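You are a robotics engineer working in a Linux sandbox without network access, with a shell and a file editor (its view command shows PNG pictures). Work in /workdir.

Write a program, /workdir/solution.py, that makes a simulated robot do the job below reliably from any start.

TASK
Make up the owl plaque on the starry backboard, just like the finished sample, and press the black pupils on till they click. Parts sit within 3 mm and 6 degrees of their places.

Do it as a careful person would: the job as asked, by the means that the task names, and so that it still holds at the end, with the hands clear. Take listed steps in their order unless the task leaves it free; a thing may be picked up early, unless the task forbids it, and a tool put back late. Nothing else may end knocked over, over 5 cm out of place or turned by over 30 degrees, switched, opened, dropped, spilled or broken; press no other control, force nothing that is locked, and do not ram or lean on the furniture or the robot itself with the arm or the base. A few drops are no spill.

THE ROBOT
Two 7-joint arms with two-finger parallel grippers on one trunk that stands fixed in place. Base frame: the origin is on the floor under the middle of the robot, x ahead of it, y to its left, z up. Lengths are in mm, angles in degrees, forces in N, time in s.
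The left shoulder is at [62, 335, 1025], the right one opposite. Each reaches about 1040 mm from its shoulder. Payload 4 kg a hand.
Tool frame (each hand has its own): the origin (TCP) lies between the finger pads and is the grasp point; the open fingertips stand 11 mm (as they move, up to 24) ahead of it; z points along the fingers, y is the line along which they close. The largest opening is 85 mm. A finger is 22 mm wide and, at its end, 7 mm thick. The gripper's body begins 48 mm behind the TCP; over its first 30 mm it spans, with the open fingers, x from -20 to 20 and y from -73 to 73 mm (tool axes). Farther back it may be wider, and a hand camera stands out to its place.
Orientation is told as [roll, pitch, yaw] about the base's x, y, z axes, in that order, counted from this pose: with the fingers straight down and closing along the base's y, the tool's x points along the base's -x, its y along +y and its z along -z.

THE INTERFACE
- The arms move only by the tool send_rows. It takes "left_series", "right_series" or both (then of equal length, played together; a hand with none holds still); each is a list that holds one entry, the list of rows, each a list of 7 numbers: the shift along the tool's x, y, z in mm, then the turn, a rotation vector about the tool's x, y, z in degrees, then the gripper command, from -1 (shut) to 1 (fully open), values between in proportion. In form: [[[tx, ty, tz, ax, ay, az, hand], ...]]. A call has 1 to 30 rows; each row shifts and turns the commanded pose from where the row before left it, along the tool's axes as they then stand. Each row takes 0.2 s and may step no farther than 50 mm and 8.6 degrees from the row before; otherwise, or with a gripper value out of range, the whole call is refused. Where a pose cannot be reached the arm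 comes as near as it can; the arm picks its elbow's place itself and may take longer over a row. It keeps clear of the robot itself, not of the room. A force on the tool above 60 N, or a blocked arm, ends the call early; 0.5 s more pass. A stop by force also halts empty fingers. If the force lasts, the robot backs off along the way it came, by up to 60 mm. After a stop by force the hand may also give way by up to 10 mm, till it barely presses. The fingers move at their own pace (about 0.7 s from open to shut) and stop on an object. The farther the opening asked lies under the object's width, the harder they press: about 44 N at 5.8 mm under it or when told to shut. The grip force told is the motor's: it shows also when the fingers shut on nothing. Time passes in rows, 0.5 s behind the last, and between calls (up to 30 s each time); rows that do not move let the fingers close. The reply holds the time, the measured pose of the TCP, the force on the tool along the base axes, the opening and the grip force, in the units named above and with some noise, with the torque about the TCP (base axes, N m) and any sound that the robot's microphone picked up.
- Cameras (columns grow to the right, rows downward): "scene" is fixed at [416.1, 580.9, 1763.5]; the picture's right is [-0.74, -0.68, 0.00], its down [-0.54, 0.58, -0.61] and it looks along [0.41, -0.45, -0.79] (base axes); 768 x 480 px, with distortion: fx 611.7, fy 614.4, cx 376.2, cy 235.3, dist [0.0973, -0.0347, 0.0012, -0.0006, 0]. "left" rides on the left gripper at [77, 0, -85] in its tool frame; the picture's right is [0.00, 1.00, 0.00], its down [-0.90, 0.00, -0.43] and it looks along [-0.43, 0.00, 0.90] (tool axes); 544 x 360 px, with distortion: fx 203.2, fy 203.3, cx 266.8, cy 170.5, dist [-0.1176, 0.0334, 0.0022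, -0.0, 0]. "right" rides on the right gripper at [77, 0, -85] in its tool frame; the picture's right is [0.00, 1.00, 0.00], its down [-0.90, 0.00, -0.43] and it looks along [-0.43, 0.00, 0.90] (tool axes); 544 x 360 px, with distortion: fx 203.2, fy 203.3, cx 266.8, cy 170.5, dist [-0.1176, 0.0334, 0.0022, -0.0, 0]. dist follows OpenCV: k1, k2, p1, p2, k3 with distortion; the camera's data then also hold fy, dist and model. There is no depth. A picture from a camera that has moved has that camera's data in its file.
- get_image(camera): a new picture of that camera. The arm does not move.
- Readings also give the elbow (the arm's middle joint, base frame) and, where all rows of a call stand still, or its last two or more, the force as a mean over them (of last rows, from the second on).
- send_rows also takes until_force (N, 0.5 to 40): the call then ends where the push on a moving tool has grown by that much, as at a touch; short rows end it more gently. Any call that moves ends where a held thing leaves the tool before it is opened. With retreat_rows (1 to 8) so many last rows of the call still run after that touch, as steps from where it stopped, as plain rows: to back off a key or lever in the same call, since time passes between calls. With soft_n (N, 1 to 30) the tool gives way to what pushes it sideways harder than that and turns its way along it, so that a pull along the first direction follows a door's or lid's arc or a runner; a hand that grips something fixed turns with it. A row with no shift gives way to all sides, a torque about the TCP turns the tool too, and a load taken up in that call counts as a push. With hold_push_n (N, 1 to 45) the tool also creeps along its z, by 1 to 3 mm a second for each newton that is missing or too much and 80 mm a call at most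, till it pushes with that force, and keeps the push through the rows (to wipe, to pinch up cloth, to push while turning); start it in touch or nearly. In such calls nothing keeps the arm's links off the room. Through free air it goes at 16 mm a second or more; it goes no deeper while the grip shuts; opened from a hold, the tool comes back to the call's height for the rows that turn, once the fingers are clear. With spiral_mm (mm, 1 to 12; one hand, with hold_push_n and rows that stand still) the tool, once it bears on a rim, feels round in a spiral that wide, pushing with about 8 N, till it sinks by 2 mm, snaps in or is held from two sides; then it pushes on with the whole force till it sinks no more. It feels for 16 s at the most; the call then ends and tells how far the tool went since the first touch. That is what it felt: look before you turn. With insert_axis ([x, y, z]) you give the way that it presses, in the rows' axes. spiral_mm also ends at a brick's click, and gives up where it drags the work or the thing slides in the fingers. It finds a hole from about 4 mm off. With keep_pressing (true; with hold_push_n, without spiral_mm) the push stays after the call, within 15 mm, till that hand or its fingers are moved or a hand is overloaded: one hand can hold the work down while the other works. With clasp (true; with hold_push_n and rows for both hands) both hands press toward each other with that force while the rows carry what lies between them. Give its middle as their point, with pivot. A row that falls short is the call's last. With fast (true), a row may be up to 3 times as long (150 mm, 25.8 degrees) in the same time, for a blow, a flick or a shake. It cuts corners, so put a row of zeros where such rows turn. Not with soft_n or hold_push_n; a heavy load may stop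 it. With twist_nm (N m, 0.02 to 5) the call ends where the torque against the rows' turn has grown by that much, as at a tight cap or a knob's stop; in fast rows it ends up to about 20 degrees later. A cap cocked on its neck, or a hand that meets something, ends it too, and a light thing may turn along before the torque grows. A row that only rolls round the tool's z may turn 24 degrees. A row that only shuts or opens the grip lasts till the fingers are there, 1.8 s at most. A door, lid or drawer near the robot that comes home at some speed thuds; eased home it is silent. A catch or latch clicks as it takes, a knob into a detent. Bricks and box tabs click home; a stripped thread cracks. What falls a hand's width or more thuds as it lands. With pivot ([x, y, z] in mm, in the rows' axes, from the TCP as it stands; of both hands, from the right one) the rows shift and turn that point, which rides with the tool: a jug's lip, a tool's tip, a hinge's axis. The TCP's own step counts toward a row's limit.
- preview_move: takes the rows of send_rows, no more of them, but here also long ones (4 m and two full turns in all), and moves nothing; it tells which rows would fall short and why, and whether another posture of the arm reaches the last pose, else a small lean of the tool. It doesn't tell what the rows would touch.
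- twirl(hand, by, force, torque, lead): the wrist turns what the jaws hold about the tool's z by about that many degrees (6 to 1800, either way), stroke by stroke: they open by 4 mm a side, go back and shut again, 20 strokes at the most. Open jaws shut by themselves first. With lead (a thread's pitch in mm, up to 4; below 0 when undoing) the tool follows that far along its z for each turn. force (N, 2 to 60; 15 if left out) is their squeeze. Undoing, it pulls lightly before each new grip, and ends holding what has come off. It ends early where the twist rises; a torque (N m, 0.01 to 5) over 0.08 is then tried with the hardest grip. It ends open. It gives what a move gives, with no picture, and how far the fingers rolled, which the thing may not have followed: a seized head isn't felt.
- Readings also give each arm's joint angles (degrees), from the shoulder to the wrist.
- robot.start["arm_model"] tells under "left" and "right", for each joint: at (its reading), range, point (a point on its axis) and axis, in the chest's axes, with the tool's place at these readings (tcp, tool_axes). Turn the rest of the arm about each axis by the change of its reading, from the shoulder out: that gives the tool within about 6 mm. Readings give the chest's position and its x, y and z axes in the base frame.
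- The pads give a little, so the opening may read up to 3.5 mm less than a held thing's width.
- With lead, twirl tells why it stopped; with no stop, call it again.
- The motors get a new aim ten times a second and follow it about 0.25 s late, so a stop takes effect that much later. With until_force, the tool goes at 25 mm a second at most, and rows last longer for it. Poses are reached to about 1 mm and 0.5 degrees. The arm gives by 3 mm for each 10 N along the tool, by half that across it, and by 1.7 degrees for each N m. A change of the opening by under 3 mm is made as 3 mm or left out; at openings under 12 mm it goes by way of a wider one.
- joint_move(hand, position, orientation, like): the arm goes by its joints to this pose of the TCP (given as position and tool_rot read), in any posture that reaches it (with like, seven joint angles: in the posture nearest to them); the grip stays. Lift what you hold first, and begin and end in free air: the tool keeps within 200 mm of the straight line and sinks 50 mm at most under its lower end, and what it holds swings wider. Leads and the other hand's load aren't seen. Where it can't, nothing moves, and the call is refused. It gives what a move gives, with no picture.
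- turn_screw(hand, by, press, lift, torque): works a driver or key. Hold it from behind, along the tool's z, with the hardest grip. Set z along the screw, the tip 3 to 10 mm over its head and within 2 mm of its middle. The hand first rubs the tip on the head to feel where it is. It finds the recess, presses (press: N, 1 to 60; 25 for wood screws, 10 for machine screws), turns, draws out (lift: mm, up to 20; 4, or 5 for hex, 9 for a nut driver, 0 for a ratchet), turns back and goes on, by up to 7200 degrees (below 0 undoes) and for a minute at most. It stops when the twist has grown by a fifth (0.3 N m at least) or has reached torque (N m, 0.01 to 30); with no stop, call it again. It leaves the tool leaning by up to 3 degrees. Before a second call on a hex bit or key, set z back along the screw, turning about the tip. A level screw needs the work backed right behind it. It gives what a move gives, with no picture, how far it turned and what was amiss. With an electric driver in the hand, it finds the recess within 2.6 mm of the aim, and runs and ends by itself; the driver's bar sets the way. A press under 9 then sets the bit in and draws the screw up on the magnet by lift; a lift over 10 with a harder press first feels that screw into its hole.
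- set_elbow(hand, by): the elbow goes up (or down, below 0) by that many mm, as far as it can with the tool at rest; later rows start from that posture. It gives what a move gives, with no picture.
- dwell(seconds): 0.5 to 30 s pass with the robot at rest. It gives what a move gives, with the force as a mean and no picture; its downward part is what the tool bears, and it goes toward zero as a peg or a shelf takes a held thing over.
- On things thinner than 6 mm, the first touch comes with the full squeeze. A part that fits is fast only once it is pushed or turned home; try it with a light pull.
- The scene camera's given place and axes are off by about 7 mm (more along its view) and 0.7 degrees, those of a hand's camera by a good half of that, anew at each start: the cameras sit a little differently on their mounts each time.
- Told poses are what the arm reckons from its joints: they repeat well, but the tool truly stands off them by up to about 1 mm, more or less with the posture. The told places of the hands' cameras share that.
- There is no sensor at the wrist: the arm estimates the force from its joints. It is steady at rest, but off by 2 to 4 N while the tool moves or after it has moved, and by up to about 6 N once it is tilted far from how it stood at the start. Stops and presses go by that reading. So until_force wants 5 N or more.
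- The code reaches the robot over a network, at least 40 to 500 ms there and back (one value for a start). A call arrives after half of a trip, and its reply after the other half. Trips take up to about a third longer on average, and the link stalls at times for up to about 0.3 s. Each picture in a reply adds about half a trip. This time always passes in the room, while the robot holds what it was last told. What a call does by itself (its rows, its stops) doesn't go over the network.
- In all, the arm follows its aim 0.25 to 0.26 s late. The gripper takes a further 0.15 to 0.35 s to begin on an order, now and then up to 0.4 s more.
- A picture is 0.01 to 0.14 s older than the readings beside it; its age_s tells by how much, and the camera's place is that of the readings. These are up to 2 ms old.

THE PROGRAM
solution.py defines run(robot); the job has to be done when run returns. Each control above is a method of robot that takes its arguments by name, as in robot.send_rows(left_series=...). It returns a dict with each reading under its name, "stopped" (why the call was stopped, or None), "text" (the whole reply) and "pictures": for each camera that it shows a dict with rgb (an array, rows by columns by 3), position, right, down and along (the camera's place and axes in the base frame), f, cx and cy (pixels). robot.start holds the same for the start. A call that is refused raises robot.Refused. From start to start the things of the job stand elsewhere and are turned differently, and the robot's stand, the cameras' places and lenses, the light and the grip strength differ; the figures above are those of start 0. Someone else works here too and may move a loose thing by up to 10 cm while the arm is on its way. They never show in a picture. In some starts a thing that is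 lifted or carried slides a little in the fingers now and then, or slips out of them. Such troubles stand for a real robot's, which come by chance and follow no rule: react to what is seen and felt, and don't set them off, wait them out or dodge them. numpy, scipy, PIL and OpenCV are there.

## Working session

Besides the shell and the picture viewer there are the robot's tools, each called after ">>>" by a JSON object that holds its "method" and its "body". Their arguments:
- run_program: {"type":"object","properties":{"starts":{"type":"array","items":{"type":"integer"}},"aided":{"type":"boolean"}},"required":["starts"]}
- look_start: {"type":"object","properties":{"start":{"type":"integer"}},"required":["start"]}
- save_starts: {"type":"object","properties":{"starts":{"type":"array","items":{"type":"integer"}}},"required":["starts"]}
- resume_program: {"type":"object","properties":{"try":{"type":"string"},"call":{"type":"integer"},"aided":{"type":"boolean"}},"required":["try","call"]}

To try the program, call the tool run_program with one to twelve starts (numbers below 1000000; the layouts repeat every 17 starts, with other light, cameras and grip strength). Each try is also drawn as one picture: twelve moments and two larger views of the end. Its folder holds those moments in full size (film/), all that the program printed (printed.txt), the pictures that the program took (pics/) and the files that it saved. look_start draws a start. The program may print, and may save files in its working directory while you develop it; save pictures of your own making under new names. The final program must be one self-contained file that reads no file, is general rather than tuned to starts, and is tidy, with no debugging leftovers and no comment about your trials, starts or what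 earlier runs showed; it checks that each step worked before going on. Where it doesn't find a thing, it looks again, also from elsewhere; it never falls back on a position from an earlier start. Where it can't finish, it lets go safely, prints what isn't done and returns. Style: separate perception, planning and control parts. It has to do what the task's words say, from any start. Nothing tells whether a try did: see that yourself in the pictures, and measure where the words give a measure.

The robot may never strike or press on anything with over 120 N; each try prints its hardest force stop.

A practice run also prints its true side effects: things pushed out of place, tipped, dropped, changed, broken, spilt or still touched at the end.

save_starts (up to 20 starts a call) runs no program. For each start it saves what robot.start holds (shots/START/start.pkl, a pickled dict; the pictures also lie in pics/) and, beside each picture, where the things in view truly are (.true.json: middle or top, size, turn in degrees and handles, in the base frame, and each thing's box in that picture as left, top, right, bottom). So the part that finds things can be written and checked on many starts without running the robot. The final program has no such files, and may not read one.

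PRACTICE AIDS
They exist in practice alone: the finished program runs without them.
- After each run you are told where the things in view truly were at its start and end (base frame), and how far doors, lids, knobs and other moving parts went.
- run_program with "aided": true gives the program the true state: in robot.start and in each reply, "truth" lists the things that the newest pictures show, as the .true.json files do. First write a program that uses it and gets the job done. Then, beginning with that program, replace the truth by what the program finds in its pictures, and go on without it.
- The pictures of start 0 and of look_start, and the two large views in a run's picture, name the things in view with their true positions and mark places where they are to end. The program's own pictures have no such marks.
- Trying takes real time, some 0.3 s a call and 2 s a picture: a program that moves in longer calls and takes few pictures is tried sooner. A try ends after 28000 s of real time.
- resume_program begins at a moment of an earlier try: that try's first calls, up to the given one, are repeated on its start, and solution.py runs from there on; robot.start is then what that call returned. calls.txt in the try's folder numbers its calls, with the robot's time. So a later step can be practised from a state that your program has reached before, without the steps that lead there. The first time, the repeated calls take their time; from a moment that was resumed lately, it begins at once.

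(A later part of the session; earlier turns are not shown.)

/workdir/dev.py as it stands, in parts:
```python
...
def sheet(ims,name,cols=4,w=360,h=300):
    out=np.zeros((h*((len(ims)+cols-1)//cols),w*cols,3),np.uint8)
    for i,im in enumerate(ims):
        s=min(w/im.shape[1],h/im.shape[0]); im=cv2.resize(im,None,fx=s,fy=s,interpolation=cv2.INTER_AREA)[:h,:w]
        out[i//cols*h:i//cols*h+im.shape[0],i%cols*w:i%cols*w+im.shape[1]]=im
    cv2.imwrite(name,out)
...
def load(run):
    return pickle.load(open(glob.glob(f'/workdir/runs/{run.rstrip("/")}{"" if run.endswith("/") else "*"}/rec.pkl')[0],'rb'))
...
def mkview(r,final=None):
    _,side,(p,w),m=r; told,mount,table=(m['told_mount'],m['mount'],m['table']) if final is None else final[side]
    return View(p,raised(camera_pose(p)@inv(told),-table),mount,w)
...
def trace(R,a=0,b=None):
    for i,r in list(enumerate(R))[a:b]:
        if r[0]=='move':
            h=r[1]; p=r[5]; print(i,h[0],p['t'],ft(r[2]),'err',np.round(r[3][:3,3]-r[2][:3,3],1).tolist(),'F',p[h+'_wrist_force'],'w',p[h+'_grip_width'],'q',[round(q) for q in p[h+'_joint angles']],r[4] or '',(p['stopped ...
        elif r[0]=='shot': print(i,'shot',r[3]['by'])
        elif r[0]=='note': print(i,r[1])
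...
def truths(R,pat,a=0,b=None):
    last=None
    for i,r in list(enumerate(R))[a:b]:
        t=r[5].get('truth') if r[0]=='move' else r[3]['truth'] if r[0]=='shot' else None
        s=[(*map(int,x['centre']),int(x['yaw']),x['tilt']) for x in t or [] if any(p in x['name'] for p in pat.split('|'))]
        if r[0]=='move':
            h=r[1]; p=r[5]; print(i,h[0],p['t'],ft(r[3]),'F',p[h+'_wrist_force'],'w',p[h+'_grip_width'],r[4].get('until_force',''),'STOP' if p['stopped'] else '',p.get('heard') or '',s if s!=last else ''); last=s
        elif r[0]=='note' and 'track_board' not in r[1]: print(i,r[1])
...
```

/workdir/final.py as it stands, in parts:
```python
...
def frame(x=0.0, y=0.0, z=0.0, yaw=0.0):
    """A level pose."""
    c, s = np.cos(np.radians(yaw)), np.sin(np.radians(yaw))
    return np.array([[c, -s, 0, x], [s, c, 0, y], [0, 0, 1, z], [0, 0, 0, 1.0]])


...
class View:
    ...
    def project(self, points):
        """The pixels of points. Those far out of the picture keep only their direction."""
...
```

```bash
cd /workdir && cat dev.py devhooks.py devdrop.py build.sh ed.py t8.py; ls runs runs/015*
```

```text
import pickle,glob,json,time
exec(''.join(open(f).read() for f in sorted(glob.glob('/workdir/src/[a-c]_*.py'))))
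KK={k.name:k for k in KINDS+[BOARD]}|{'pupil-side':PUPIL_ON_SIDE,'pupil-down':PUPIL_UPTURNED}
def reading(r,h):
    T=np.eye(4); T[:3,:3]=Rotation.from_euler('xyz',r[h+'_tool_rot'],degrees=True).as_matrix()@np.diag([-1.,1,-1]); T[:3,3]=r[h+'_position']; return T
def draw(view,items,name=None,zoom=4,crop=None,pad=25):
    if crop is None:
        P=np.vstack([view.project(apply(T,np.vstack(k.solids))) for k,T in items]); lo=np.maximum(P.min(0)-pad,0).astype(int); hi=np.minimum(P.max(0)+pad,view.size).astype(int)
    else: lo,hi=np.array(crop[:2]),np.array(crop[2:])
    im=cv2.resize(view.rgb[lo[1]:hi[1],lo[0]:hi[0],::-1],None,fx=zoom,fy=zoom,interpolation=cv2.INTER_CUBIC).copy()
    for k,T in items:
        pts,n,fl,tr=expected_edges(view,k,T); uv=view.project(apply(T,pts)); s=view.sample(view.unhidden,uv)
        for p,q in zip(uv,s): cv2.circle(im,tuple(np.int32(((p-lo+.5)*zoom-.5)*16)),14,(0,0,255) if q>.99 else (255,0,255),-1,cv2.LINE_AA,4)
    if name: cv2.imwrite(name,im)
    return im
def sheet(ims,name,cols=4,w=360,h=300):
    out=np.zeros((h*((len(ims)+cols-1)//cols),w*cols,3),np.uint8)
    for i,im in enumerate(ims):
        s=min(w/im.shape[1],h/im.shape[0]); im=cv2.resize(im,None,fx=s,fy=s,interpolation=cv2.INTER_AREA)[:h,:w]
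        out[i//cols*h:i//cols*h+im.shape[0],i%cols*w:i%cols*w+im.shape[1]]=im
    cv2.imwrite(name,out)
def dataset():
    A=pickle.load(open('runs/004_start2/log.pkl','rb')); M={'left':[],'right':[]}; out=[]
    for a,b in zip(A,A[1:]):
        if a[0]=='move' and b[0]!='move': M[b[1]].append(inv(reading(a[2],b[1]))@camera_pose(b[2]['pictures'][b[1]]))
    told={h:M[h][0]@twist(np.mean([untwist(inv(M[h][0])@m) for m in M[h]],0)) for h in M}
    for l in A:
        if l[0]=='move': continue
        p=l[2]['pictures'][l[1]]; w=42.5*(1+float(l[0][4:])) if l[0].startswith('grip') else 85
        out.append((l[0],l[1],View(p,camera_pose(p)@inv(told[l[1]]),told[l[1]],w)))
    return out
def load(run):
    return pickle.load(open(glob.glob(f'/workdir/runs/{run.rstrip("/")}{"" if run.endswith("/") else "*"}/rec.pkl')[0],'rb'))
def fmt(T): return np.round([*T[:3,3],yaw_of(T)],1).tolist()
def ft(T): return np.round([*T[:3,3],*heading_and_tilt(T)],1).tolist()
def mkview(r,final=None):
    _,side,(p,w),m=r; told,mount,table=(m['told_mount'],m['mount'],m['table']) if final is None else final[side]
    return View(p,raised(camera_pose(p)@inv(told),-table),mount,w)
def mkscene(snap,end):
    s=Scene(); s.board=snap['board']; K=KK; P={p.name:p for p in PLACES}
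    s.loose=[Part(K[n],T) for n,T in snap['loose']]; s.seated=[P[n] for n,T in snap['seated']]; s.bare=Raster(8.,end[2]); s.clutter=Raster(8.,end[3]); return s
def trace(R,a=0,b=None):
    for i,r in list(enumerate(R))[a:b]:
        if r[0]=='move':
            h=r[1]; p=r[5]; print(i,h[0],p['t'],ft(r[2]),'err',np.round(r[3][:3,3]-r[2][:3,3],1).tolist(),'F',p[h+'_wrist_force'],'w',p[h+'_grip_width'],'q',[round(q) for q in p[h+'_joint angles']],r[4] or '',(p['stopped'] or '')[:70],{k:v for k,v in p.items() if 'sound' in k or 'heard' in k} or '')
        elif r[0]=='shot': print(i,'shot',r[3]['by'])
        elif r[0]=='note': print(i,r[1])
def mapim(s):
    c=s.clutter.values; im=cv2.applyColorMap(np.uint8(np.clip(c*1.1,0,255)),cv2.COLORMAP_JET); im[(c==0)]=(60,60,60); im[(s.bare.values>0)&(c==0)]=(150,220,220)
    im=cv2.resize(im,None,fx=8,fy=8,interpolation=cv2.INTER_NEAREST); r=s.relief(0).values; im[:r.shape[0],:r.shape[1]][r>0]=(255,255,255)
    return np.ascontiguousarray(im.transpose(1,0,2)[::-1,::-1])
def notes(R,a=0,b=None,pat=''):
    import re
    for i,r in list(enumerate(R))[a:b]:
        if r[0]=='note' and re.search(pat,r[1]): print(i,r[1])
def fitims(R,pat='',a=0,b=None,zoom=4):
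    import re
    K=KK; out=[]; shot=None
    for i,r in list(enumerate(R))[:b]:
        if r[0]=='shot': shot=r
        if r[0]=='fit' and i>=a and re.search(pat,r[1]+' '+r[2]):
            im=draw(mkview(shot),[(K[r[2]],r[4])],zoom=zoom,pad=14); cv2.putText(im,'%d %s %.2f'%(i,r[1],r[5]),(4,int(im.shape[1]/14)),0,im.shape[1]/420,(255,255,255),2); out.append(im)
    return out
def truths(R,pat,a=0,b=None):
    last=None
    for i,r in list(enumerate(R))[a:b]:
        t=r[5].get('truth') if r[0]=='move' else r[3]['truth'] if r[0]=='shot' else None
        s=[(*map(int,x['centre']),int(x['yaw']),x['tilt']) for x in t or [] if any(p in x['name'] for p in pat.split('|'))]
        if r[0]=='move':
            h=r[1]; p=r[5]; print(i,h[0],p['t'],ft(r[3]),'F',p[h+'_wrist_force'],'w',p[h+'_grip_width'],r[4].get('until_force',''),'STOP' if p['stopped'] else '',p.get('heard') or '',s if s!=last else ''); last=s
        elif r[0]=='note' and 'track_board' not in r[1]: print(i,r[1])
def find(R,pat):
    import re
    return [i for i,r in enumerate(R) if r[0]=='note' and re.search(pat,r[1])]
def lineups(R,a,b,zoom=4,half=60):
    K={k.name:k for k in KINDS}; out=[]
    for i,r in list(enumerate(R))[a:b]:
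        if r[0]=='shot' and 'line_up' in r[3]['by']:
            v=mkview(r); f=[x for x in R[i:i+8] if x[0]=='fit']; k=K[f[0][2]]; s=f[1] if f[1][5]>f[0][5]+.15 else f[0]
            im=draw(v,[(k,s[4]),(BOARD,f[2][4])],zoom=2,crop=(100,20,440,300))
            for p in v.project(apply(f[2][4],STARS)):
                cv2.circle(im,tuple(np.int32(((p-(100,20)+.5)*2-.5)*16)),100,(0,255,0),1,cv2.LINE_AA,4)
            cv2.putText(im,'%d %.2f b%.2f'%(i,s[5],f[2][5]),(4,30),0,1,(255,255,255),2); out.append(im)
    return out
_cal=calibrate
def calibrate(views,boards):
    m0=views[0].mount; m,b,e=_cal(views,boards); _REC.append(('note','cal %s %s misfit %.2f %s %s'%(np.round(untwist(inv(m0)@m),2).tolist(),_fmt(b),e,[len(v.stars) for v in views],[round(float(a.table_height),1) for a in _JOB[0].arms.values()]))); return m,b,e
_fit=fit
def fit(views,kind,start,*a,**k):
    s=_fit(views,kind,start,*a,**k)
    import sys; by=sys._getframe(1).f_code.co_name
    if by not in('detect','locate','<listcomp>','height_seen'):
        ax=a[1] if len(a)>1 else start
        _REC.append(('fit',by,_kn(kind),start,s.pose,s.score,a,k))
        _REC.append(('note','  fit %s %s %.2f d=%s'%(by,kind.name,s.score,np.round(untwist(inv(ax)@s.pose@inv(start)@ax),2).tolist())))
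    return s
def _kn(k): return k.name+{PUPIL_ON_SIDE:'-side',PUPIL_UPTURNED:'-down'}.get(k,'')
def _lnote(r,kind,near): _REC.append(('note','LOCATE %s near %s: %s'%(_kn(r[0].kind if r else kind),_fmt(near),[(_fmt(s.pose),round(float(lean_of(s.pose))),round(float(s.score),2)) for s in r[:2]]))); return r
_loc=locate; _locp=locate_pupil
def locate(views,kind,near):
    r=_loc(views,kind,near); return r if kind.name=='pupil' else _lnote(r,kind,near)
def locate_pupil(views,near): return _lnote(_locp(views,near),PUPIL,near)
def _wrap(cls,name,f):
    g=getattr(cls,name)
    def w(self,*a,**k):
        try: r=g(self,*a,**k)
        except Setback as e:
            if not getattr(e,'noted',0): e.noted=1; _REC.append(('note','SETBACK in %s: %s'%(name,e)))
            raise
        f(self,r,*a); return r
    setattr(cls,name,w)
_wrap(Job,'plan',lambda j,t,place,*a:_REC.append(('note','PLAN %s %s at %s w%.0f head/tilt %s cost %.1f stop %s'%(place.name,t.hold.side,_fmt(t.part.pose),t.hold.width,np.round(heading_and_tilt(t.part.pose@t.hold.tool)).tolist(),t.cost,None if t.stopover is None else _fmt(t.stopover)))))
_wrap(Job,'verify',lambda j,r,arm,place:_REC.append(('note','SEATED %s %.1f'%(place.name,r))))
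_wrap(Job,'engage',lambda j,r,arm,seat,m:_REC.append(('note','ENGAGE %s %s %s misses %s at %s rel %.1f'%(seat.place.name,arm.side,r,np.round(m,1).tolist(),np.round(j.offset(arm,seat),1).tolist(),seat.release))))
_wrap(Job,'drive',lambda j,r,arm,seat:_REC.append(('note','DRIVE %s %s at %s %s'%(seat.place.name,r,np.round(j.offset(arm,seat),1).tolist(),'click' if arm.heard_click else ''))))
_wrap(Job,'height_seen',lambda j,r,v,place:None if r is not None else _REC.append(('note','UNSEEN %s'%place.name)))
_wrap(Job,'push_home',lambda j,r,place:_REC.append(('note','PUSHED %s'%place.name)))
_wrap(Job,'roll_over',lambda j,r,arm:_REC.append(('note','FLIP done')))
for _n in('pick','seat','approach','set_down','advance','prepare','free_hand','inspect'): _wrap(Job,_n,lambda *a:None)
# ---- practice only: lets parts fall on the way, to exercise the recovery ----
_DROP={'on':None,'done':Counter(),'rng':None}
_lu=Job.line_up
def _lu2(self,arm,place):
    if _DROP['rng'] is None: _DROP['rng']=np.random.default_rng(int(abs(self.scene.board[0,3])*1000))
    if any(w in place.name for w in _WHICH) and not _DROP['done'][place.name]: _DROP['on']=place.name
    try: return _lu(self,arm,place)
    finally: _DROP['on']=None
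Job.line_up=_lu2
_fo=Arm.follow
def _fo2(self,poses,**o):
    if _DROP['on'] and self.load and not o:
        name=_DROP['on']; _DROP['on']=None; _DROP['done'][name]+=1
        d=np.array([gap(p,poses[-1]) for p in poses]); want=min(_DROP['rng'].uniform(25,135),d[0]); j=max(int(np.argmax(d<want)),2)
        rows=[[*map(float,untwist(inv(a)@b)),self.command] for a,b in zip(poses,poses[1:])][:j+3]
        for r in rows[j-1:]: r[6]=float(min(2*(self.opening+8)/85-1,1))
        for f in range(0,len(rows),30): self.reply=self.robot.send_rows(**{f"{self.side}_series":[rows[f:f+30]]})
        self.command=rows[-1][6]; self.load.slipped=True
        _REC.append(('note','DROP '+name)); raise Setback('drop')
    return _fo(self,poses,**o)
Arm.follow=_fo2
_att=Job.attempt
_print=print
def print(*a):
    if not str(a[0]).startswith('Setback'): _print(*a)
#!/bin/sh
cd /workdir; cat src/[a-z]_*.py > final.py
if [ "$1" = final ]; then cp final.py solution.py; else { cat final.py; python3 - "$@" <<'P'
import sys
h=open('/workdir/devhooks.py').read()
if len(sys.argv)>1: h+='\n_WHICH=%r\n'%sys.argv[2].split(',')+open('/workdir/devdrop.py').read()
print(open('/workdir/devtail.py').read().replace("exec(open('/workdir/devhooks.py').read())",h))
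P
} > solution.py; fi
python3 -c "import solution" && wc -l final.py
def sub(f,a,b,n=1):
    s=open(f).read(); assert s.count(a)>=1,(f,a); assert n==0 or s.count(a)==n,(f,a,s.count(a)); open(f,'w').write(s.replace(a,b))
def cut(f,a,b,new):
    s=open(f).read(); i=s.index(a); j=s.index(b,i); open(f,'w').write(s[:i]+new+s[j:])
A,B,C,D,J=[f'/workdir/src/{x}.py' for x in('a_models','b_perception','c_planning','d_control','e_job')]
from dev import *
import sys,re
for d in sorted(glob.glob(f'runs/{sys.argv[1]}_*'),key=lambda s:int(s.split('start')[1])):
    R=load(d[5:]+'/'); out=[]
    for i,r in enumerate(R):
        if r[0]!='note': continue
        if re.match(r'ENGAGE',r[1]) and 'misses []' not in r[1]: m=re.match(r'ENGAGE (.*) (l|r)\w+ (\w+) misses (.*) at',r[1]); out.append(f'{i} {m[1]} {m[2]} {len(eval(m[4]))}miss'+('' if m[3]=='True' else ' F'))
        if re.match(r'DRIVE.* False|PUSHED (?!body)|UNSEEN|DRAG|FLIP|DROP',r[1]): out.append(f'{i} '+r[1])
        if 'check_grip' in r[1] and 'check_grip' in str(R[i-2][1]):
            a,b=R[i-3],R[i-1]
            if b[5]>a[5]+.15 or a[5]<.6: out.append(f'{i} SLID {a[2]} {a[5]:.2f} '+r[1].split(a[2])[1])
        if re.match('LOCATE',r[1]): out.append(f'{i} '+re.sub(' near [^:]*','',r[1].split('), (')[0][7:]))
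        if re.match('SETBACK',r[1]) and not r[1].endswith('drop'): out.append(f'{i} !'+r[1].split(': ',1)[1][4:60])
    print(d[9:],'|',' | '.join(out))
runs:
002_start3
003_start2
004_start2
005_start2
008_start0
008_start6
009_start2
010_start2
011_start0
011_start13
011_start2
011_start8
012_start1
012_start10
012_start11
012_start12
012_start14
012_start15
012_start2
012_start3
012_start4
012_start5
012_start7
012_start9
013_start3
014_start0
014_start11
014_start13
014_start14
014_start16
014_start4
014_start6
014_start8
014_start9
015_start13
015_start16
015_start4
015_start6
mock

runs/015_start13:
calls.txt
film
film.png
pics
printed.txt
rec.pkl
solution.py

runs/015_start16:
calls.txt
film
film.png
pics
printed.txt
rec.pkl
solution.py

runs/015_start4:
calls.txt
film
film.png
pics
printed.txt
rec.pkl
solution.py

runs/015_start6:
calls.txt
film
film.png
pics
printed.txt
rec.pkl
solution.py
```

```bash
cd /workdir && python3 -c "
from dev import *
R=load('015_start16/')
trace(R,400,505)
" | cut -c1-230
```

```text
400   fit see_grip beak 0.89 d=[0.04, 0.71, 0.14, -0.01, 0.03, 0.9]
401 DROP beak
402 SETBACK in seat: drop
403 l 558.9 [587.6, 31.9, 62.1, -9.9, -0.1] err [0.3, 0.0, 0.2] F [-1.7, -0.4, 0.3] w 32.0 q [24, 53, -11, 66, 10, 62, -26]   
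404 l 560.6 [587.9, 31.9, 82.3, -10.0, 0.0] err [0.2, -0.4, 0.1] F [-0.3, -0.1, -0.5] w 32.0 q [24, 51, -11, 65, 10, 64, -26]   
405 l 562.5 [588.1, 31.5, 117.4, -10.0, 0.0] err [-0.4, -0.3, 0.1] F [0.6, -0.1, -1.2] w 85.1 q [24, 49, -11, 63, 9, 69, -25]   
406 l 567.0 [605.2, 75.1, 110.0, -109.7, 0.0] err [-0.1, 0.5, -1.0] F [-0.1, 0.3, -0.2] w 85.1 q [10, 53, -33, 65, 28, 70, 67]   
407 shot ['look', 'tour', 'search']
408 l 571.6 [551.0, 55.1, 130.0, -29.7, 0.0] err [0.3, -0.2, 0.9] F [-0.7, 1.0, -0.1] w 85.1 q [20, 43, -16, 74, 12, 65, -8]   
409 shot ['look', 'tour', 'search']
410 l 576.3 [561.3, -1.9, 110.0, 50.3, 0.0] err [0.1, 0.6, -0.7] F [-1.1, 1.0, 0.5] w 85.1 q [35, 48, 4, 66, -4, 66, -82]   
411 shot ['look', 'tour', 'search']
413   fit track_board backboard 0.99 d=[0.1, -0.01, -0.24, 0.06, -0.01, 0.09]
414 LOCATE beak near [590.1, 32.8, 0.0, -127.5]: [([439.9, -26.7, 4.1, 125.4], 31, 0.46), ([569.7, -10.4, -0.1, 94.4], 0, 0.35)]
415 l 585.4 [616.0, 118.7, 110.0, -105.5, 0.0] err [0.4, -0.3, -0.4] F [-0.8, -0.7, -0.6] w 85.1 q [6, 52, -33, 67, 27, 69, 68]   
416 shot ['look', 'tour', 'search']
417 l 590.1 [563.4, 94.7, 130.0, -25.5, 0.0] err [0.0, 0.4, 0.9] F [1.0, 0.6, 0.1] w 85.1 q [17, 42, -14, 75, 10, 64, -7]   
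418 shot ['look', 'tour', 'search']
419 l 594.8 [577.8, 38.7, 110.0, 54.5, 0.0] err [0.1, -0.1, -0.4] F [0.7, 0.8, 1.3] w 85.1 q [32, 47, 5, 68, -4, 65, -81]   
420 shot ['look', 'tour', 'search']
422   fit track_board backboard 0.97 d=[0.42, 0.07, -0.01, 0.04, -0.02, -0.03]
423 LOCATE beak near [604.0, 75.3, -0.3, -89.5]: [([457.5, -5.1, 28.8, 93.5], 43, 0.75), ([566.5, -6.5, 18.3, -12.8], 44, 0.42)]
424 PLAN beak left at [457.5, -5.1, 28.8, 93.5] w16 head/tilt [-18.0, 38.0] cost 4.0 stop [490.0, -40.0, 0.0, 150.0]
425 l 603.4 [441.9, -7.4, 104.4, -17.9, 37.7] err [-0.6, -0.4, -0.3] F [-0.6, 0.8, 2.5] w 85.1 q [88, 38, 34, 119, 66, 20, -101]   
426 shot ['look', 'approach', 'w']
428   fit notice beak 0.00 d=[-0.0, 0.0, 0.0, -0.0, 0.0, -0.0]
429 SETBACK in approach: the beak is not where it was seen
430 l 610.1 [480.4, 33.6, 110.0, -120.5, 0.0] err [0.6, -0.2, 0.5] F [0.5, 0.6, 1.1] w 85.1 q [4, 53, -61, 86, 48, 70, 48]   
431 shot ['look', 'tour', 'search']
432 l 614.8 [423.3, 24.1, 130.0, -40.5, 0.0] err [-0.6, -0.0, 0.6] F [1.6, 0.7, -0.1] w 85.1 q [13, 39, -44, 93, 30, 60, -26]   
433 shot ['look', 'tour', 'search']
434 l 619.5 [422.8, -33.7, 110.0, 39.5, 0.0] err [-0.1, 0.4, -0.4] F [0.8, 1.7, 0.6] w 85.1 q [32, 40, -22, 87, 16, 56, -98]   
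435 shot ['look', 'tour', 'search']
437   fit track_board backboard 0.92 d=[-0.14, -0.81, 0.01, 0.0, -0.0, -0.13]
438 LOCATE beak near [457.5, -5.1, 28.8, 93.5]: [([554.6, -17.6, -0.7, -85.9], 0, 0.39), ([556.6, -18.2, 14.2, -101.5], 42, 0.39)]
439 l 628.4 [615.3, 118.4, 110.0, -105.6, 0.0] err [0.6, -0.3, -0.3] F [-0.2, -0.9, -0.1] w 85.1 q [-2, 59, -55, 66, 46, 76, 57]   
440 shot ['look', 'tour', 'search']
441 l 633.1 [562.7, 94.5, 130.0, -25.6, 0.0] err [-0.2, -0.1, 0.0] F [0.6, 1.4, 0.7] w 85.1 q [5, 47, -39, 75, 30, 68, -21]   
442 shot ['look', 'tour', 'search']
443 l 637.7 [577.1, 38.4, 110.0, 54.4, 0.0] err [-0.2, -0.2, 0.2] F [0.1, 0.6, 0.5] w 85.1 q [20, 49, -19, 67, 15, 66, -93]   
444 shot ['look', 'tour', 'search']
446   fit track_board backboard 1.00 d=[-0.2, 0.83, -0.06, 0.02, -0.02, 0.13]
447 LOCATE beak near [603.3, 75.1, -0.3, -89.6]: [([439.6, -7.8, 10.9, 133.4], 43, 0.88), ([568.0, -1.8, 27.2, -176.6], 41, 0.4)]
448 PLAN beak left at [439.6, -7.8, 10.9, 133.4] w16 head/tilt [19.0, 40.0] cost 4.1 stop [490.0, -40.0, 0.0, 150.0]
449 l 644.8 [424.2, -8.4, 86.7, 18.9, 40.4] err [0.2, 0.1, -0.4] F [1.3, 1.2, 1.6] w 85.1 q [79, 38, 17, 118, 75, 31, -159]   
450 shot ['look', 'approach', 'w']
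452   fit notice beak 0.00 d=[0.0, 0.0, 0.0, -0.0, -0.0, -0.0]
453 SETBACK in approach: the beak is not where it was seen
454 l 652.2 [463.5, 30.4, 110.0, -122.1, 0.0] err [0.3, -0.6, 0.7] F [0.2, -0.8, -0.9] w 85.1 q [54, 38, 29, 90, 159, -57, -77]   
455 shot ['look', 'tour', 'search']
456 l 656.9 [406.2, 22.4, 130.0, -42.1, 0.0] err [0.3, -0.3, -1.2] F [0.8, 0.2, -1.0] w 85.1 q [75, 38, 52, 98, 146, -61, -149]   
457 shot ['look', 'tour', 'search']
458 l 660.9 [404.2, -35.4, 110.0, 37.9, 0.0] err [0.1, 21.7, 6.6] F [0.6, -0.5, 0.1] w 85.1 q [82, 86, 118, 95, 96, -117, -175]   
459 SETBACK in advance: the left arm fell short of its goal
460 PLAN left eye disc left at [557.2, 225.2, 0.0, 0.1] w38 head/tilt [-15.0, 0.0] cost 0.7 stop None
461 l 664.8 [557.2, 225.2, 79.3, -14.9, 0.0] err [-0.8, 0.7, -0.5] F [0.8, 0.0, -0.6] w 85.1 q [52, 76, 96, 92, 105, -96, -123]   
462 shot ['look', 'approach', 'w']
463 PLAN left eye disc left at [557.1, 225.3, 0.0, 0.0] w38 head/tilt [-15.0, 0.0] cost 0.0 stop None
464 l 667.7 [557.1, 225.3, 42.3, -15.0, 0.0] err [0.1, 0.0, 0.2] F [2.1, 0.1, 2.3] w 54.5 q [52, 78, 94, 94, 102, -92, -122]   
465 l 670.0 [557.2, 225.3, 24.3, -15.1, 0.1] err [-0.6, -0.1, -0.2] F [-0.5, -0.4, 1.9] w 54.5 q [52, 80, 93, 95, 100, -92, -122] {'until_force': 6.0}  
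466 l 672.2 [556.6, 225.2, 24.1, -15.1, 0.1] err [0.1, 0.0, 0.4] F [-0.5, -0.5, 2.0] w 35.2 q [52, 80, 93, 95, 100, -92, -122]   
467 shot ['look', 'pick', 'w']
469   fit see_grip eye disc 0.95 d=[0.43, 0.77, 0.31, 0.0, 0.07, -0.54]
470 DROP left eye disc
471 SETBACK in seat: drop
472 l 676.7 [625.2, 133.7, 63.9, -14.4, -0.1] err [-0.3, -0.4, 0.2] F [-0.3, 1.2, 1.0] w 50.4 q [50, 78, 93, 71, 100, -97, -144]   
473 l 678.4 [624.9, 133.3, 84.1, -14.5, 0.1] err [-0.2, -0.2, 0.5] F [1.1, -0.2, -1.9] w 49.9 q [50, 77, 94, 70, 101, -98, -145]   
474 l 680.3 [624.7, 133.1, 119.6, -14.5, 0.1] err [0.2, 0.0, -0.3] F [0.3, 0.3, -1.2] w 85.1 q [50, 74, 95, 68, 104, -100, -146]   
475 l 684.4 [632.0, 179.0, 110.0, -99.6, 0.0] err [-0.7, -0.1, -0.1] F [-0.3, -2.6, -0.1] w 85.1 q [46, 71, 89, 70, 108, -96, -56]   
476 shot ['look', 'tour', 'search']
477 l 688.9 [582.1, 149.7, 130.0, -19.6, 0.0] err [-0.2, -0.1, 0.5] F [0.2, 0.7, -1.0] w 85.1 q [54, 73, 98, 79, 106, -101, -133]   
478 shot ['look', 'tour', 'search']
479 l 692.1 [602.3, 95.5, 110.0, 60.4, 0.0] err [-10.0, 28.2, 10.1] F [-0.4, 1.1, 1.0] w 85.1 q [54, 80, 107, 75, 96, -109, -175]   
480 SETBACK in advance: the left arm fell short of its goal
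481 PLAN right eye disc left at [463.6, 129.4, 0.0, 0.4] w38 head/tilt [-30.0, 0.0] cost 0.7 stop None
482 l 695.6 [463.6, 129.4, 79.3, -29.6, 0.0] err [-0.7, -0.3, -0.1] F [1.0, 1.4, 0.4] w 85.1 q [70, 76, 100, 104, 106, -97, -115]   
483 shot ['look', 'approach', 'w']
484 PLAN right eye disc left at [463.2, 129.5, 0.0, -0.2] w38 head/tilt [-30.0, 0.0] cost 0.0 stop None
485 l 698.4 [463.2, 129.5, 42.3, -30.2, 0.0] err [0.3, 0.5, 0.5] F [0.2, 0.7, 1.5] w 54.1 q [70, 80, 98, 106, 102, -94, -113]   
486 l 700.7 [463.5, 130.0, 24.3, -30.3, -0.1] err [-0.3, 0.0, 0.3] F [-0.1, 0.3, 1.0] w 54.1 q [70, 81, 96, 106, 100, -93, -113] {'until_force': 6.0}  
487 l 703.0 [463.2, 130.0, 24.6, -30.3, -0.1] err [-0.1, -0.1, 0.1] F [-0.2, 0.3, 1.0] w 38.0 q [70, 81, 96, 106, 100, -93, -113]   
488 shot ['look', 'pick', 'w']
490   fit see_grip eye disc 1.00 d=[-0.17, 0.65, 0.3, -0.07, 0.07, -0.52]
491 DROP right eye disc
492 SETBACK in seat: drop
493 l 708.7 [651.7, 50.3, 68.3, -29.2, 0.0] err [0.1, 0.2, -0.3] F [0.8, 0.9, 0.6] w 53.6 q [49, 79, 92, 53, 98, -98, -146]   
494 l 710.4 [651.8, 50.5, 88.0, -29.2, -0.1] err [0.5, 0.6, 0.2] F [-0.2, 0.2, -1.6] w 53.6 q [49, 78, 94, 52, 98, -100, -147]   
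495 l 712.3 [652.3, 51.1, 123.2, -29.2, 0.0] err [-0.4, 0.1, 0.2] F [0.5, -0.9, -1.3] w 85.1 q [48, 75, 94, 49, 99, -103, -148]   
496 l 716.2 [662.9, 95.1, 110.0, -105.6, 0.0] err [0.3, 0.1, -0.1] F [-0.4, 0.0, -0.7] w 85.1 q [45, 75, 91, 53, 101, -100, -66]   
497 shot ['look', 'tour', 'search']
498 l 721.0 [610.2, 71.3, 130.0, -25.6, 0.0] err [0.2, -0.9, -0.5] F [0.6, 1.0, 0.1] w 85.1 q [54, 73, 94, 63, 104, -101, -143]   
499 shot ['look', 'tour', 'search']
500 l 724.0 [624.5, 15.2, 110.0, 54.4, 0.0] err [-9.7, 34.8, 11.7] F [1.5, 0.7, -0.2] w 85.1 q [53, 80, 107, 60, 90, -110, -176]   
501 SETBACK in advance: the left arm fell short of its goal
502 l 728.8 [616.1, 118.6, 110.0, -105.5, 0.0] err [-0.2, 0.2, 0.9] F [0.2, -1.0, 0.6] w 85.1 q [52, 72, 91, 69, 106, -97, -56]   
503 shot ['look', 'tour', 'search']
504 l 733.5 [563.5, 94.6, 130.0, -25.5, 0.0] err [-0.1, -0.3, -0.7] F [1.8, -0.7, -1.2] w 85.1 q [60, 72, 97, 78, 107, -100, -134]   
```

```bash
cd /workdir && python3 -c "
from dev import *
R=load('015_start16/')
ims=[]
for i in (407,409,411,416,426,433):
    ims.append(R[i][2][0]['rgb'][:,:,::-1].copy())
sheet(ims,'v/a.png',cols=3,w=544,h=360)
truths(R,'beak',400,412)
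"
```

```text
400   fit see_grip beak 0.89 d=[0.04, 0.71, 0.14, -0.01, 0.03, 0.9]
401 DROP beak
402 SETBACK in seat: drop
403 l 558.9 [587.9, 31.9, 62.3, -10.0, 0.0] F [-1.7, -0.4, 0.3] w 32.0    [(560, -15, 769, 137, 90)]
404 l 560.6 [588.1, 31.5, 82.4, -10.0, 0.0] F [-0.3, -0.1, -0.5] w 32.0    
405 l 562.5 [587.7, 31.2, 117.5, -10.0, 0.0] F [0.6, -0.1, -1.2] w 85.1    
406 l 567.0 [605.1, 75.6, 109.0, -109.4, 0.0] F [-0.1, 0.3, -0.2] w 85.1    
408 l 571.6 [551.3, 54.9, 130.9, -30.1, -0.2] F [-0.7, 1.0, -0.1] w 85.1    
410 l 576.3 [561.4, -1.3, 109.3, 50.5, -0.0] F [-1.1, 1.0, 0.5] w 85.1    
```

View /workdir/v/a.png

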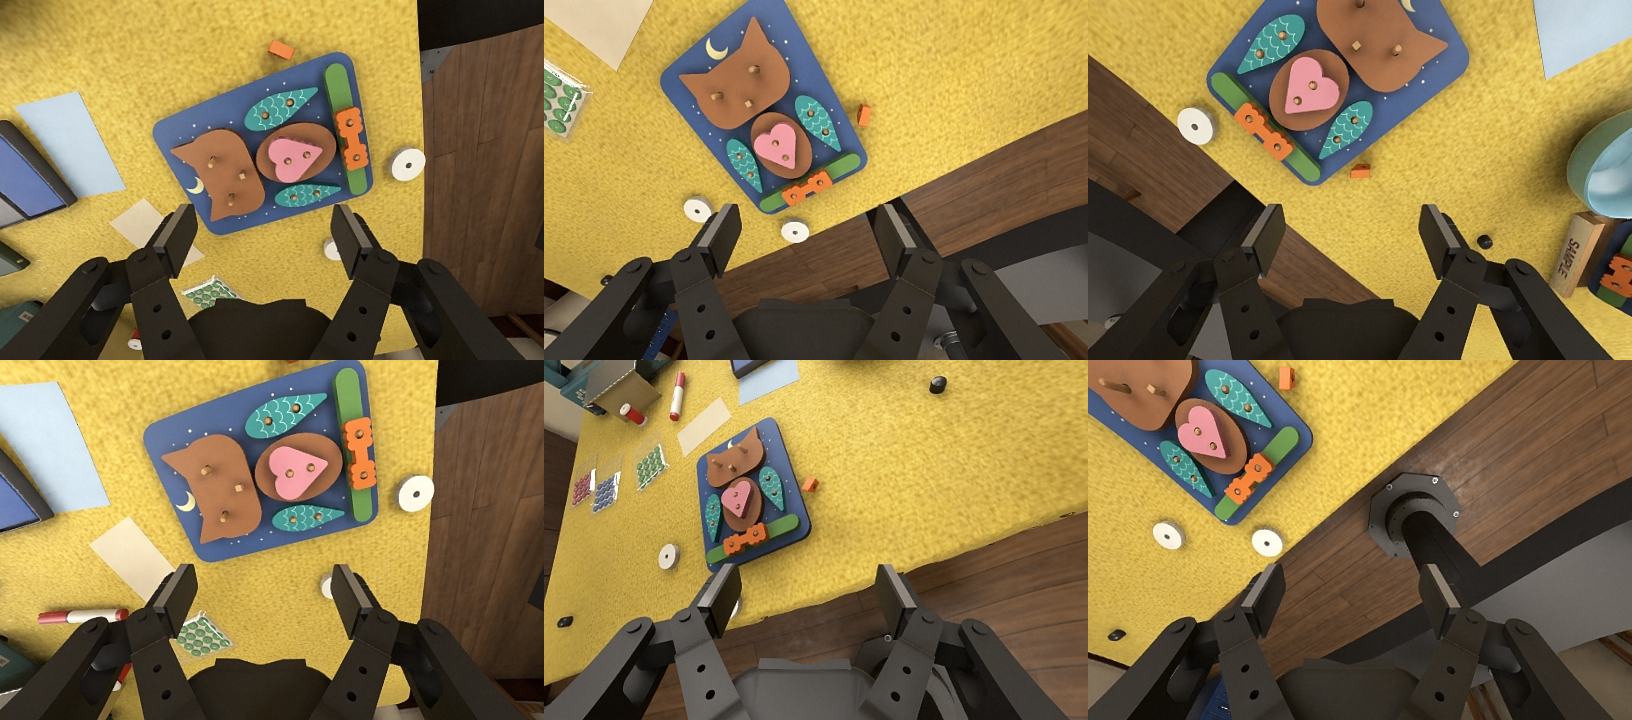

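```bash
cd /workdir && python3 -c "
from dev import *
R=load('015_start4/')
ims=[]
def crop(i,T,z=4,h=45):
    v=mkview(R[i]); p=v.project(T[:3,3]); lo=np.clip(p-[h*1.2,h],0,v.size-[h*2.4,h*2]).astype(int)
    return cv2.resize(v.rgb[lo[1]:lo[1]+2*h,lo[0]:lo[0]+int(2.4*h),::-1],None,fx=z,fy=z,interpolation=cv2.INTER_CUBIC)
sh=[i for i,r in enumerate(R) if r[0]=='shot']
for i in [i for i in sh if 380<i<393]: ims.append(crop(i,frame(661,-36,18)))
ims.append(R[[i for i in sh if 380<i<393][1]][2][0]['rgb'][:,:,::-1].copy())
for i in [i for i in sh if 640<i<653]: ims.append(crop(i,frame(608,-31,18)))
ims.append(R[[i for i in sh if 640<i<653][1]][2][0]['rgb'][:,:,::-1].copy())
sheet(ims,'v/a.png',cols=4,w=432,h=360)
truths(R,'beak',380,384)
truths(R,'pupil',640,700)
" | cut -c1-220
```

```text
380 DROP beak
381 SETBACK in seat: drop
382 r 436.6 [680.9, 1.4, 62.5, -31.5, 7.6] F [-1.0, 0.5, 0.6] w 30.8    [(663, -32, 779, -52, 138)]
383 r 438.0 [681.1, 0.9, 82.9, -31.5, 7.6] F [-0.7, 0.4, -0.8] w 30.8    
640 DROP left pupil
641 SETBACK in seat: drop
642 l 768.3 [666.2, -2.5, 71.7, -35.0, 7.9] F [-0.4, -0.8, 0.8] w 33.6    [(713, 344, 766, 51, 0), (609, -33, 775, 94, 0)]
643 l 769.7 [666.0, -2.8, 91.8, -35.0, 7.9] F [-0.3, 0.8, 0.7] w 33.6    
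644 l 771.3 [665.8, -3.1, 126.5, -35.0, 8.0] F [-0.2, 0.2, 2.1] w 85.2    
645 l 775.0 [683.8, 38.0, 110.2, -109.2, 0.3] F [0.3, 1.3, 0.9] w 85.2    
647 l 779.0 [629.4, 17.4, 129.7, -29.4, 0.1] F [-1.0, 1.0, 1.7] w 85.2    
649 l 782.9 [640.6, -40.6, 109.9, 50.8, -0.1] F [0.7, 0.2, 0.9] w 85.2    
653 LOCATE pupil-side near [668.7, -4.8, 0.0, 9.2]: [([606.2, -32.5, 7.5, 156.6], 19, 0.79), ([606.1, -31.8, 7.2, 159.1], 20, 0.8)]
654 SETBACK in plan: there is no way to take the pupil
655 l 792.1 [703.8, 389.3, 109.7, -79.0, 0.1] F [1.1, 1.1, 2.6] w 85.2    
657 l 795.9 [668.5, 344.0, 129.9, 0.8, 0.0] F [-0.2, 1.0, 1.7] w 85.2    
659 l 799.8 [706.9, 300.3, 109.4, 80.5, -0.3] F [0.6, 0.6, 2.1] w 85.2    
661 LOCATE pupil near [713.5, 344.6, 0.0, -5.3]: [([713.5, 344.5, -0.1, 2.9], 0, 1.0), ([713.5, 344.5, -0.1, -3.0], 0, 1.0)]
662 SETBACK in plan: there is no way to take the pupil
663 l 810.5 [624.5, 7.9, 109.1, -113.8, -0.2] F [-1.2, 0.3, 1.7] w 85.2    
665 l 814.4 [569.2, -6.9, 130.2, -34.2, 0.0] F [0.2, -0.6, 1.7] w 85.2    
667 l 818.3 [574.3, -64.8, 110.9, 46.1, -0.2] F [-1.1, 0.6, 1.5] w 85.2    
671 LOCATE pupil near [606.2, -32.5, 7.5, 156.6]: [([608.4, -30.8, 14.1, -2.6], 9, 0.71), ([608.8, -31.7, 8.9, -22.3], 13, 0.72)]
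672 PLAN right pupil left at [608.4, -30.8, 14.1, -2.6] w18 head/tilt [-48.0, -1.0] cost 7.2 stop [586.0, -112.0, 0.0, -30.0]
673 l 829.5 [609.4, -32.3, 98.6, -47.9, -1.2] F [-1.3, 0.4, 1.3] w 85.2    
676   fit notice pupil 0.58 d=[-2.77, 0.85, 0.96, 0.39, -2.22, -0.0]
677 PLAN right pupil left at [605.7, -29.9, 15.4, -2.9] w18 head/tilt [-48.0, 0.0] cost 6.5 stop [514.0, -16.0, 0.0, -30.0]
678 l 831.7 [604.7, -30.7, 62.2, -48.4, -0.2] F [-0.7, 0.7, 0.6] w 28.0    
679 l 832.7 [605.2, -31.9, 62.1, -48.4, -0.0] F [-0.8, -0.1, 1.3] w 28.0    
680 l 834.5 [605.6, -31.3, 44.7, -48.4, -0.0] F [0.0, 1.4, 0.2] w 28.0 6.0   
681 l 835.9 [605.7, -31.5, 45.5, -48.4, 0.0] F [-0.9, 1.1, 2.0] w 0.0    [(713, 344, 766, 51, 0), (610, -33, 775, 96, 0)]
682 SETBACK in pick: the grip on the pupil is 0 mm wide
683 l 837.0 [605.4, -31.7, 45.1, -48.4, -0.0] F [-1.8, 1.4, 2.4] w 8.0    [(713, 344, 766, 51, 0), (609, -34, 775, 97, 0)]
684 l 838.4 [605.4, -31.8, 65.5, -48.4, -0.0] F [0.0, 0.6, 1.3] w 8.0    [(713, 344, 766, 51, 0), (609, -33, 775, 96, 0)]
685 l 840.0 [605.5, -31.3, 100.2, -48.4, -0.1] F [0.3, 0.7, 0.9] w 85.2    
686 PLAN right pupil left at [605.7, -29.9, 15.4, -2.9] w18 head/tilt [-33.0, 1.0] cost 7.2 stop [514.0, -16.0, 0.0, -30.0]
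687 l 842.7 [604.6, -32.4, 99.3, -33.3, 1.0] F [-0.6, 0.0, 1.1] w 85.2    
690   fit notice pupil 0.52 d=[-0.21, 1.74, 0.38, -0.3, -1.12, -0.04]
691 PLAN right pupil left at [605.7, -28.2, 16.0, -3.1] w18 head/tilt [-34.0, 2.0] cost 6.5 stop [514.0, -16.0, 0.0, -30.0]
692 l 845.0 [603.9, -30.6, 63.3, -33.7, 2.3] F [0.2, -0.2, 1.1] w 27.6    
693 l 847.0 [603.3, -30.5, 44.8, -33.7, 2.3] F [-0.1, 0.8, 1.5] w 27.6 6.0   
694 l 848.4 [603.5, -30.5, 45.6, -33.7, 2.3] F [-0.3, 0.6, 3.3] w 0.0    [(713, 344, 766, 51, 0), (611, -32, 775, 97, 0)]
695 SETBACK in pick: the grip on the pupil is 0 mm wide
696 l 849.9 [603.4, -30.4, 46.2, -33.7, 2.3] F [-0.4, 0.9, 2.9] w 8.0    [(713, 344, 766, 51, 0), (609, -34, 775, 97, 0)]
697 l 851.3 [604.1, -30.6, 65.2, -33.7, 2.3] F [-0.4, -0.1, 0.9] w 8.0    
698 l 852.9 [603.8, -29.9, 100.1, -33.7, 2.3] F [0.5, 0.1, 0.7] w 85.2    
699 PLAN right pupil left at [605.7, -28.2, 16.0, -3.1] w18 head/tilt [-34.0, 2.0] cost 7.2 stop [514.0, -16.0, 0.0, -30.0]
```

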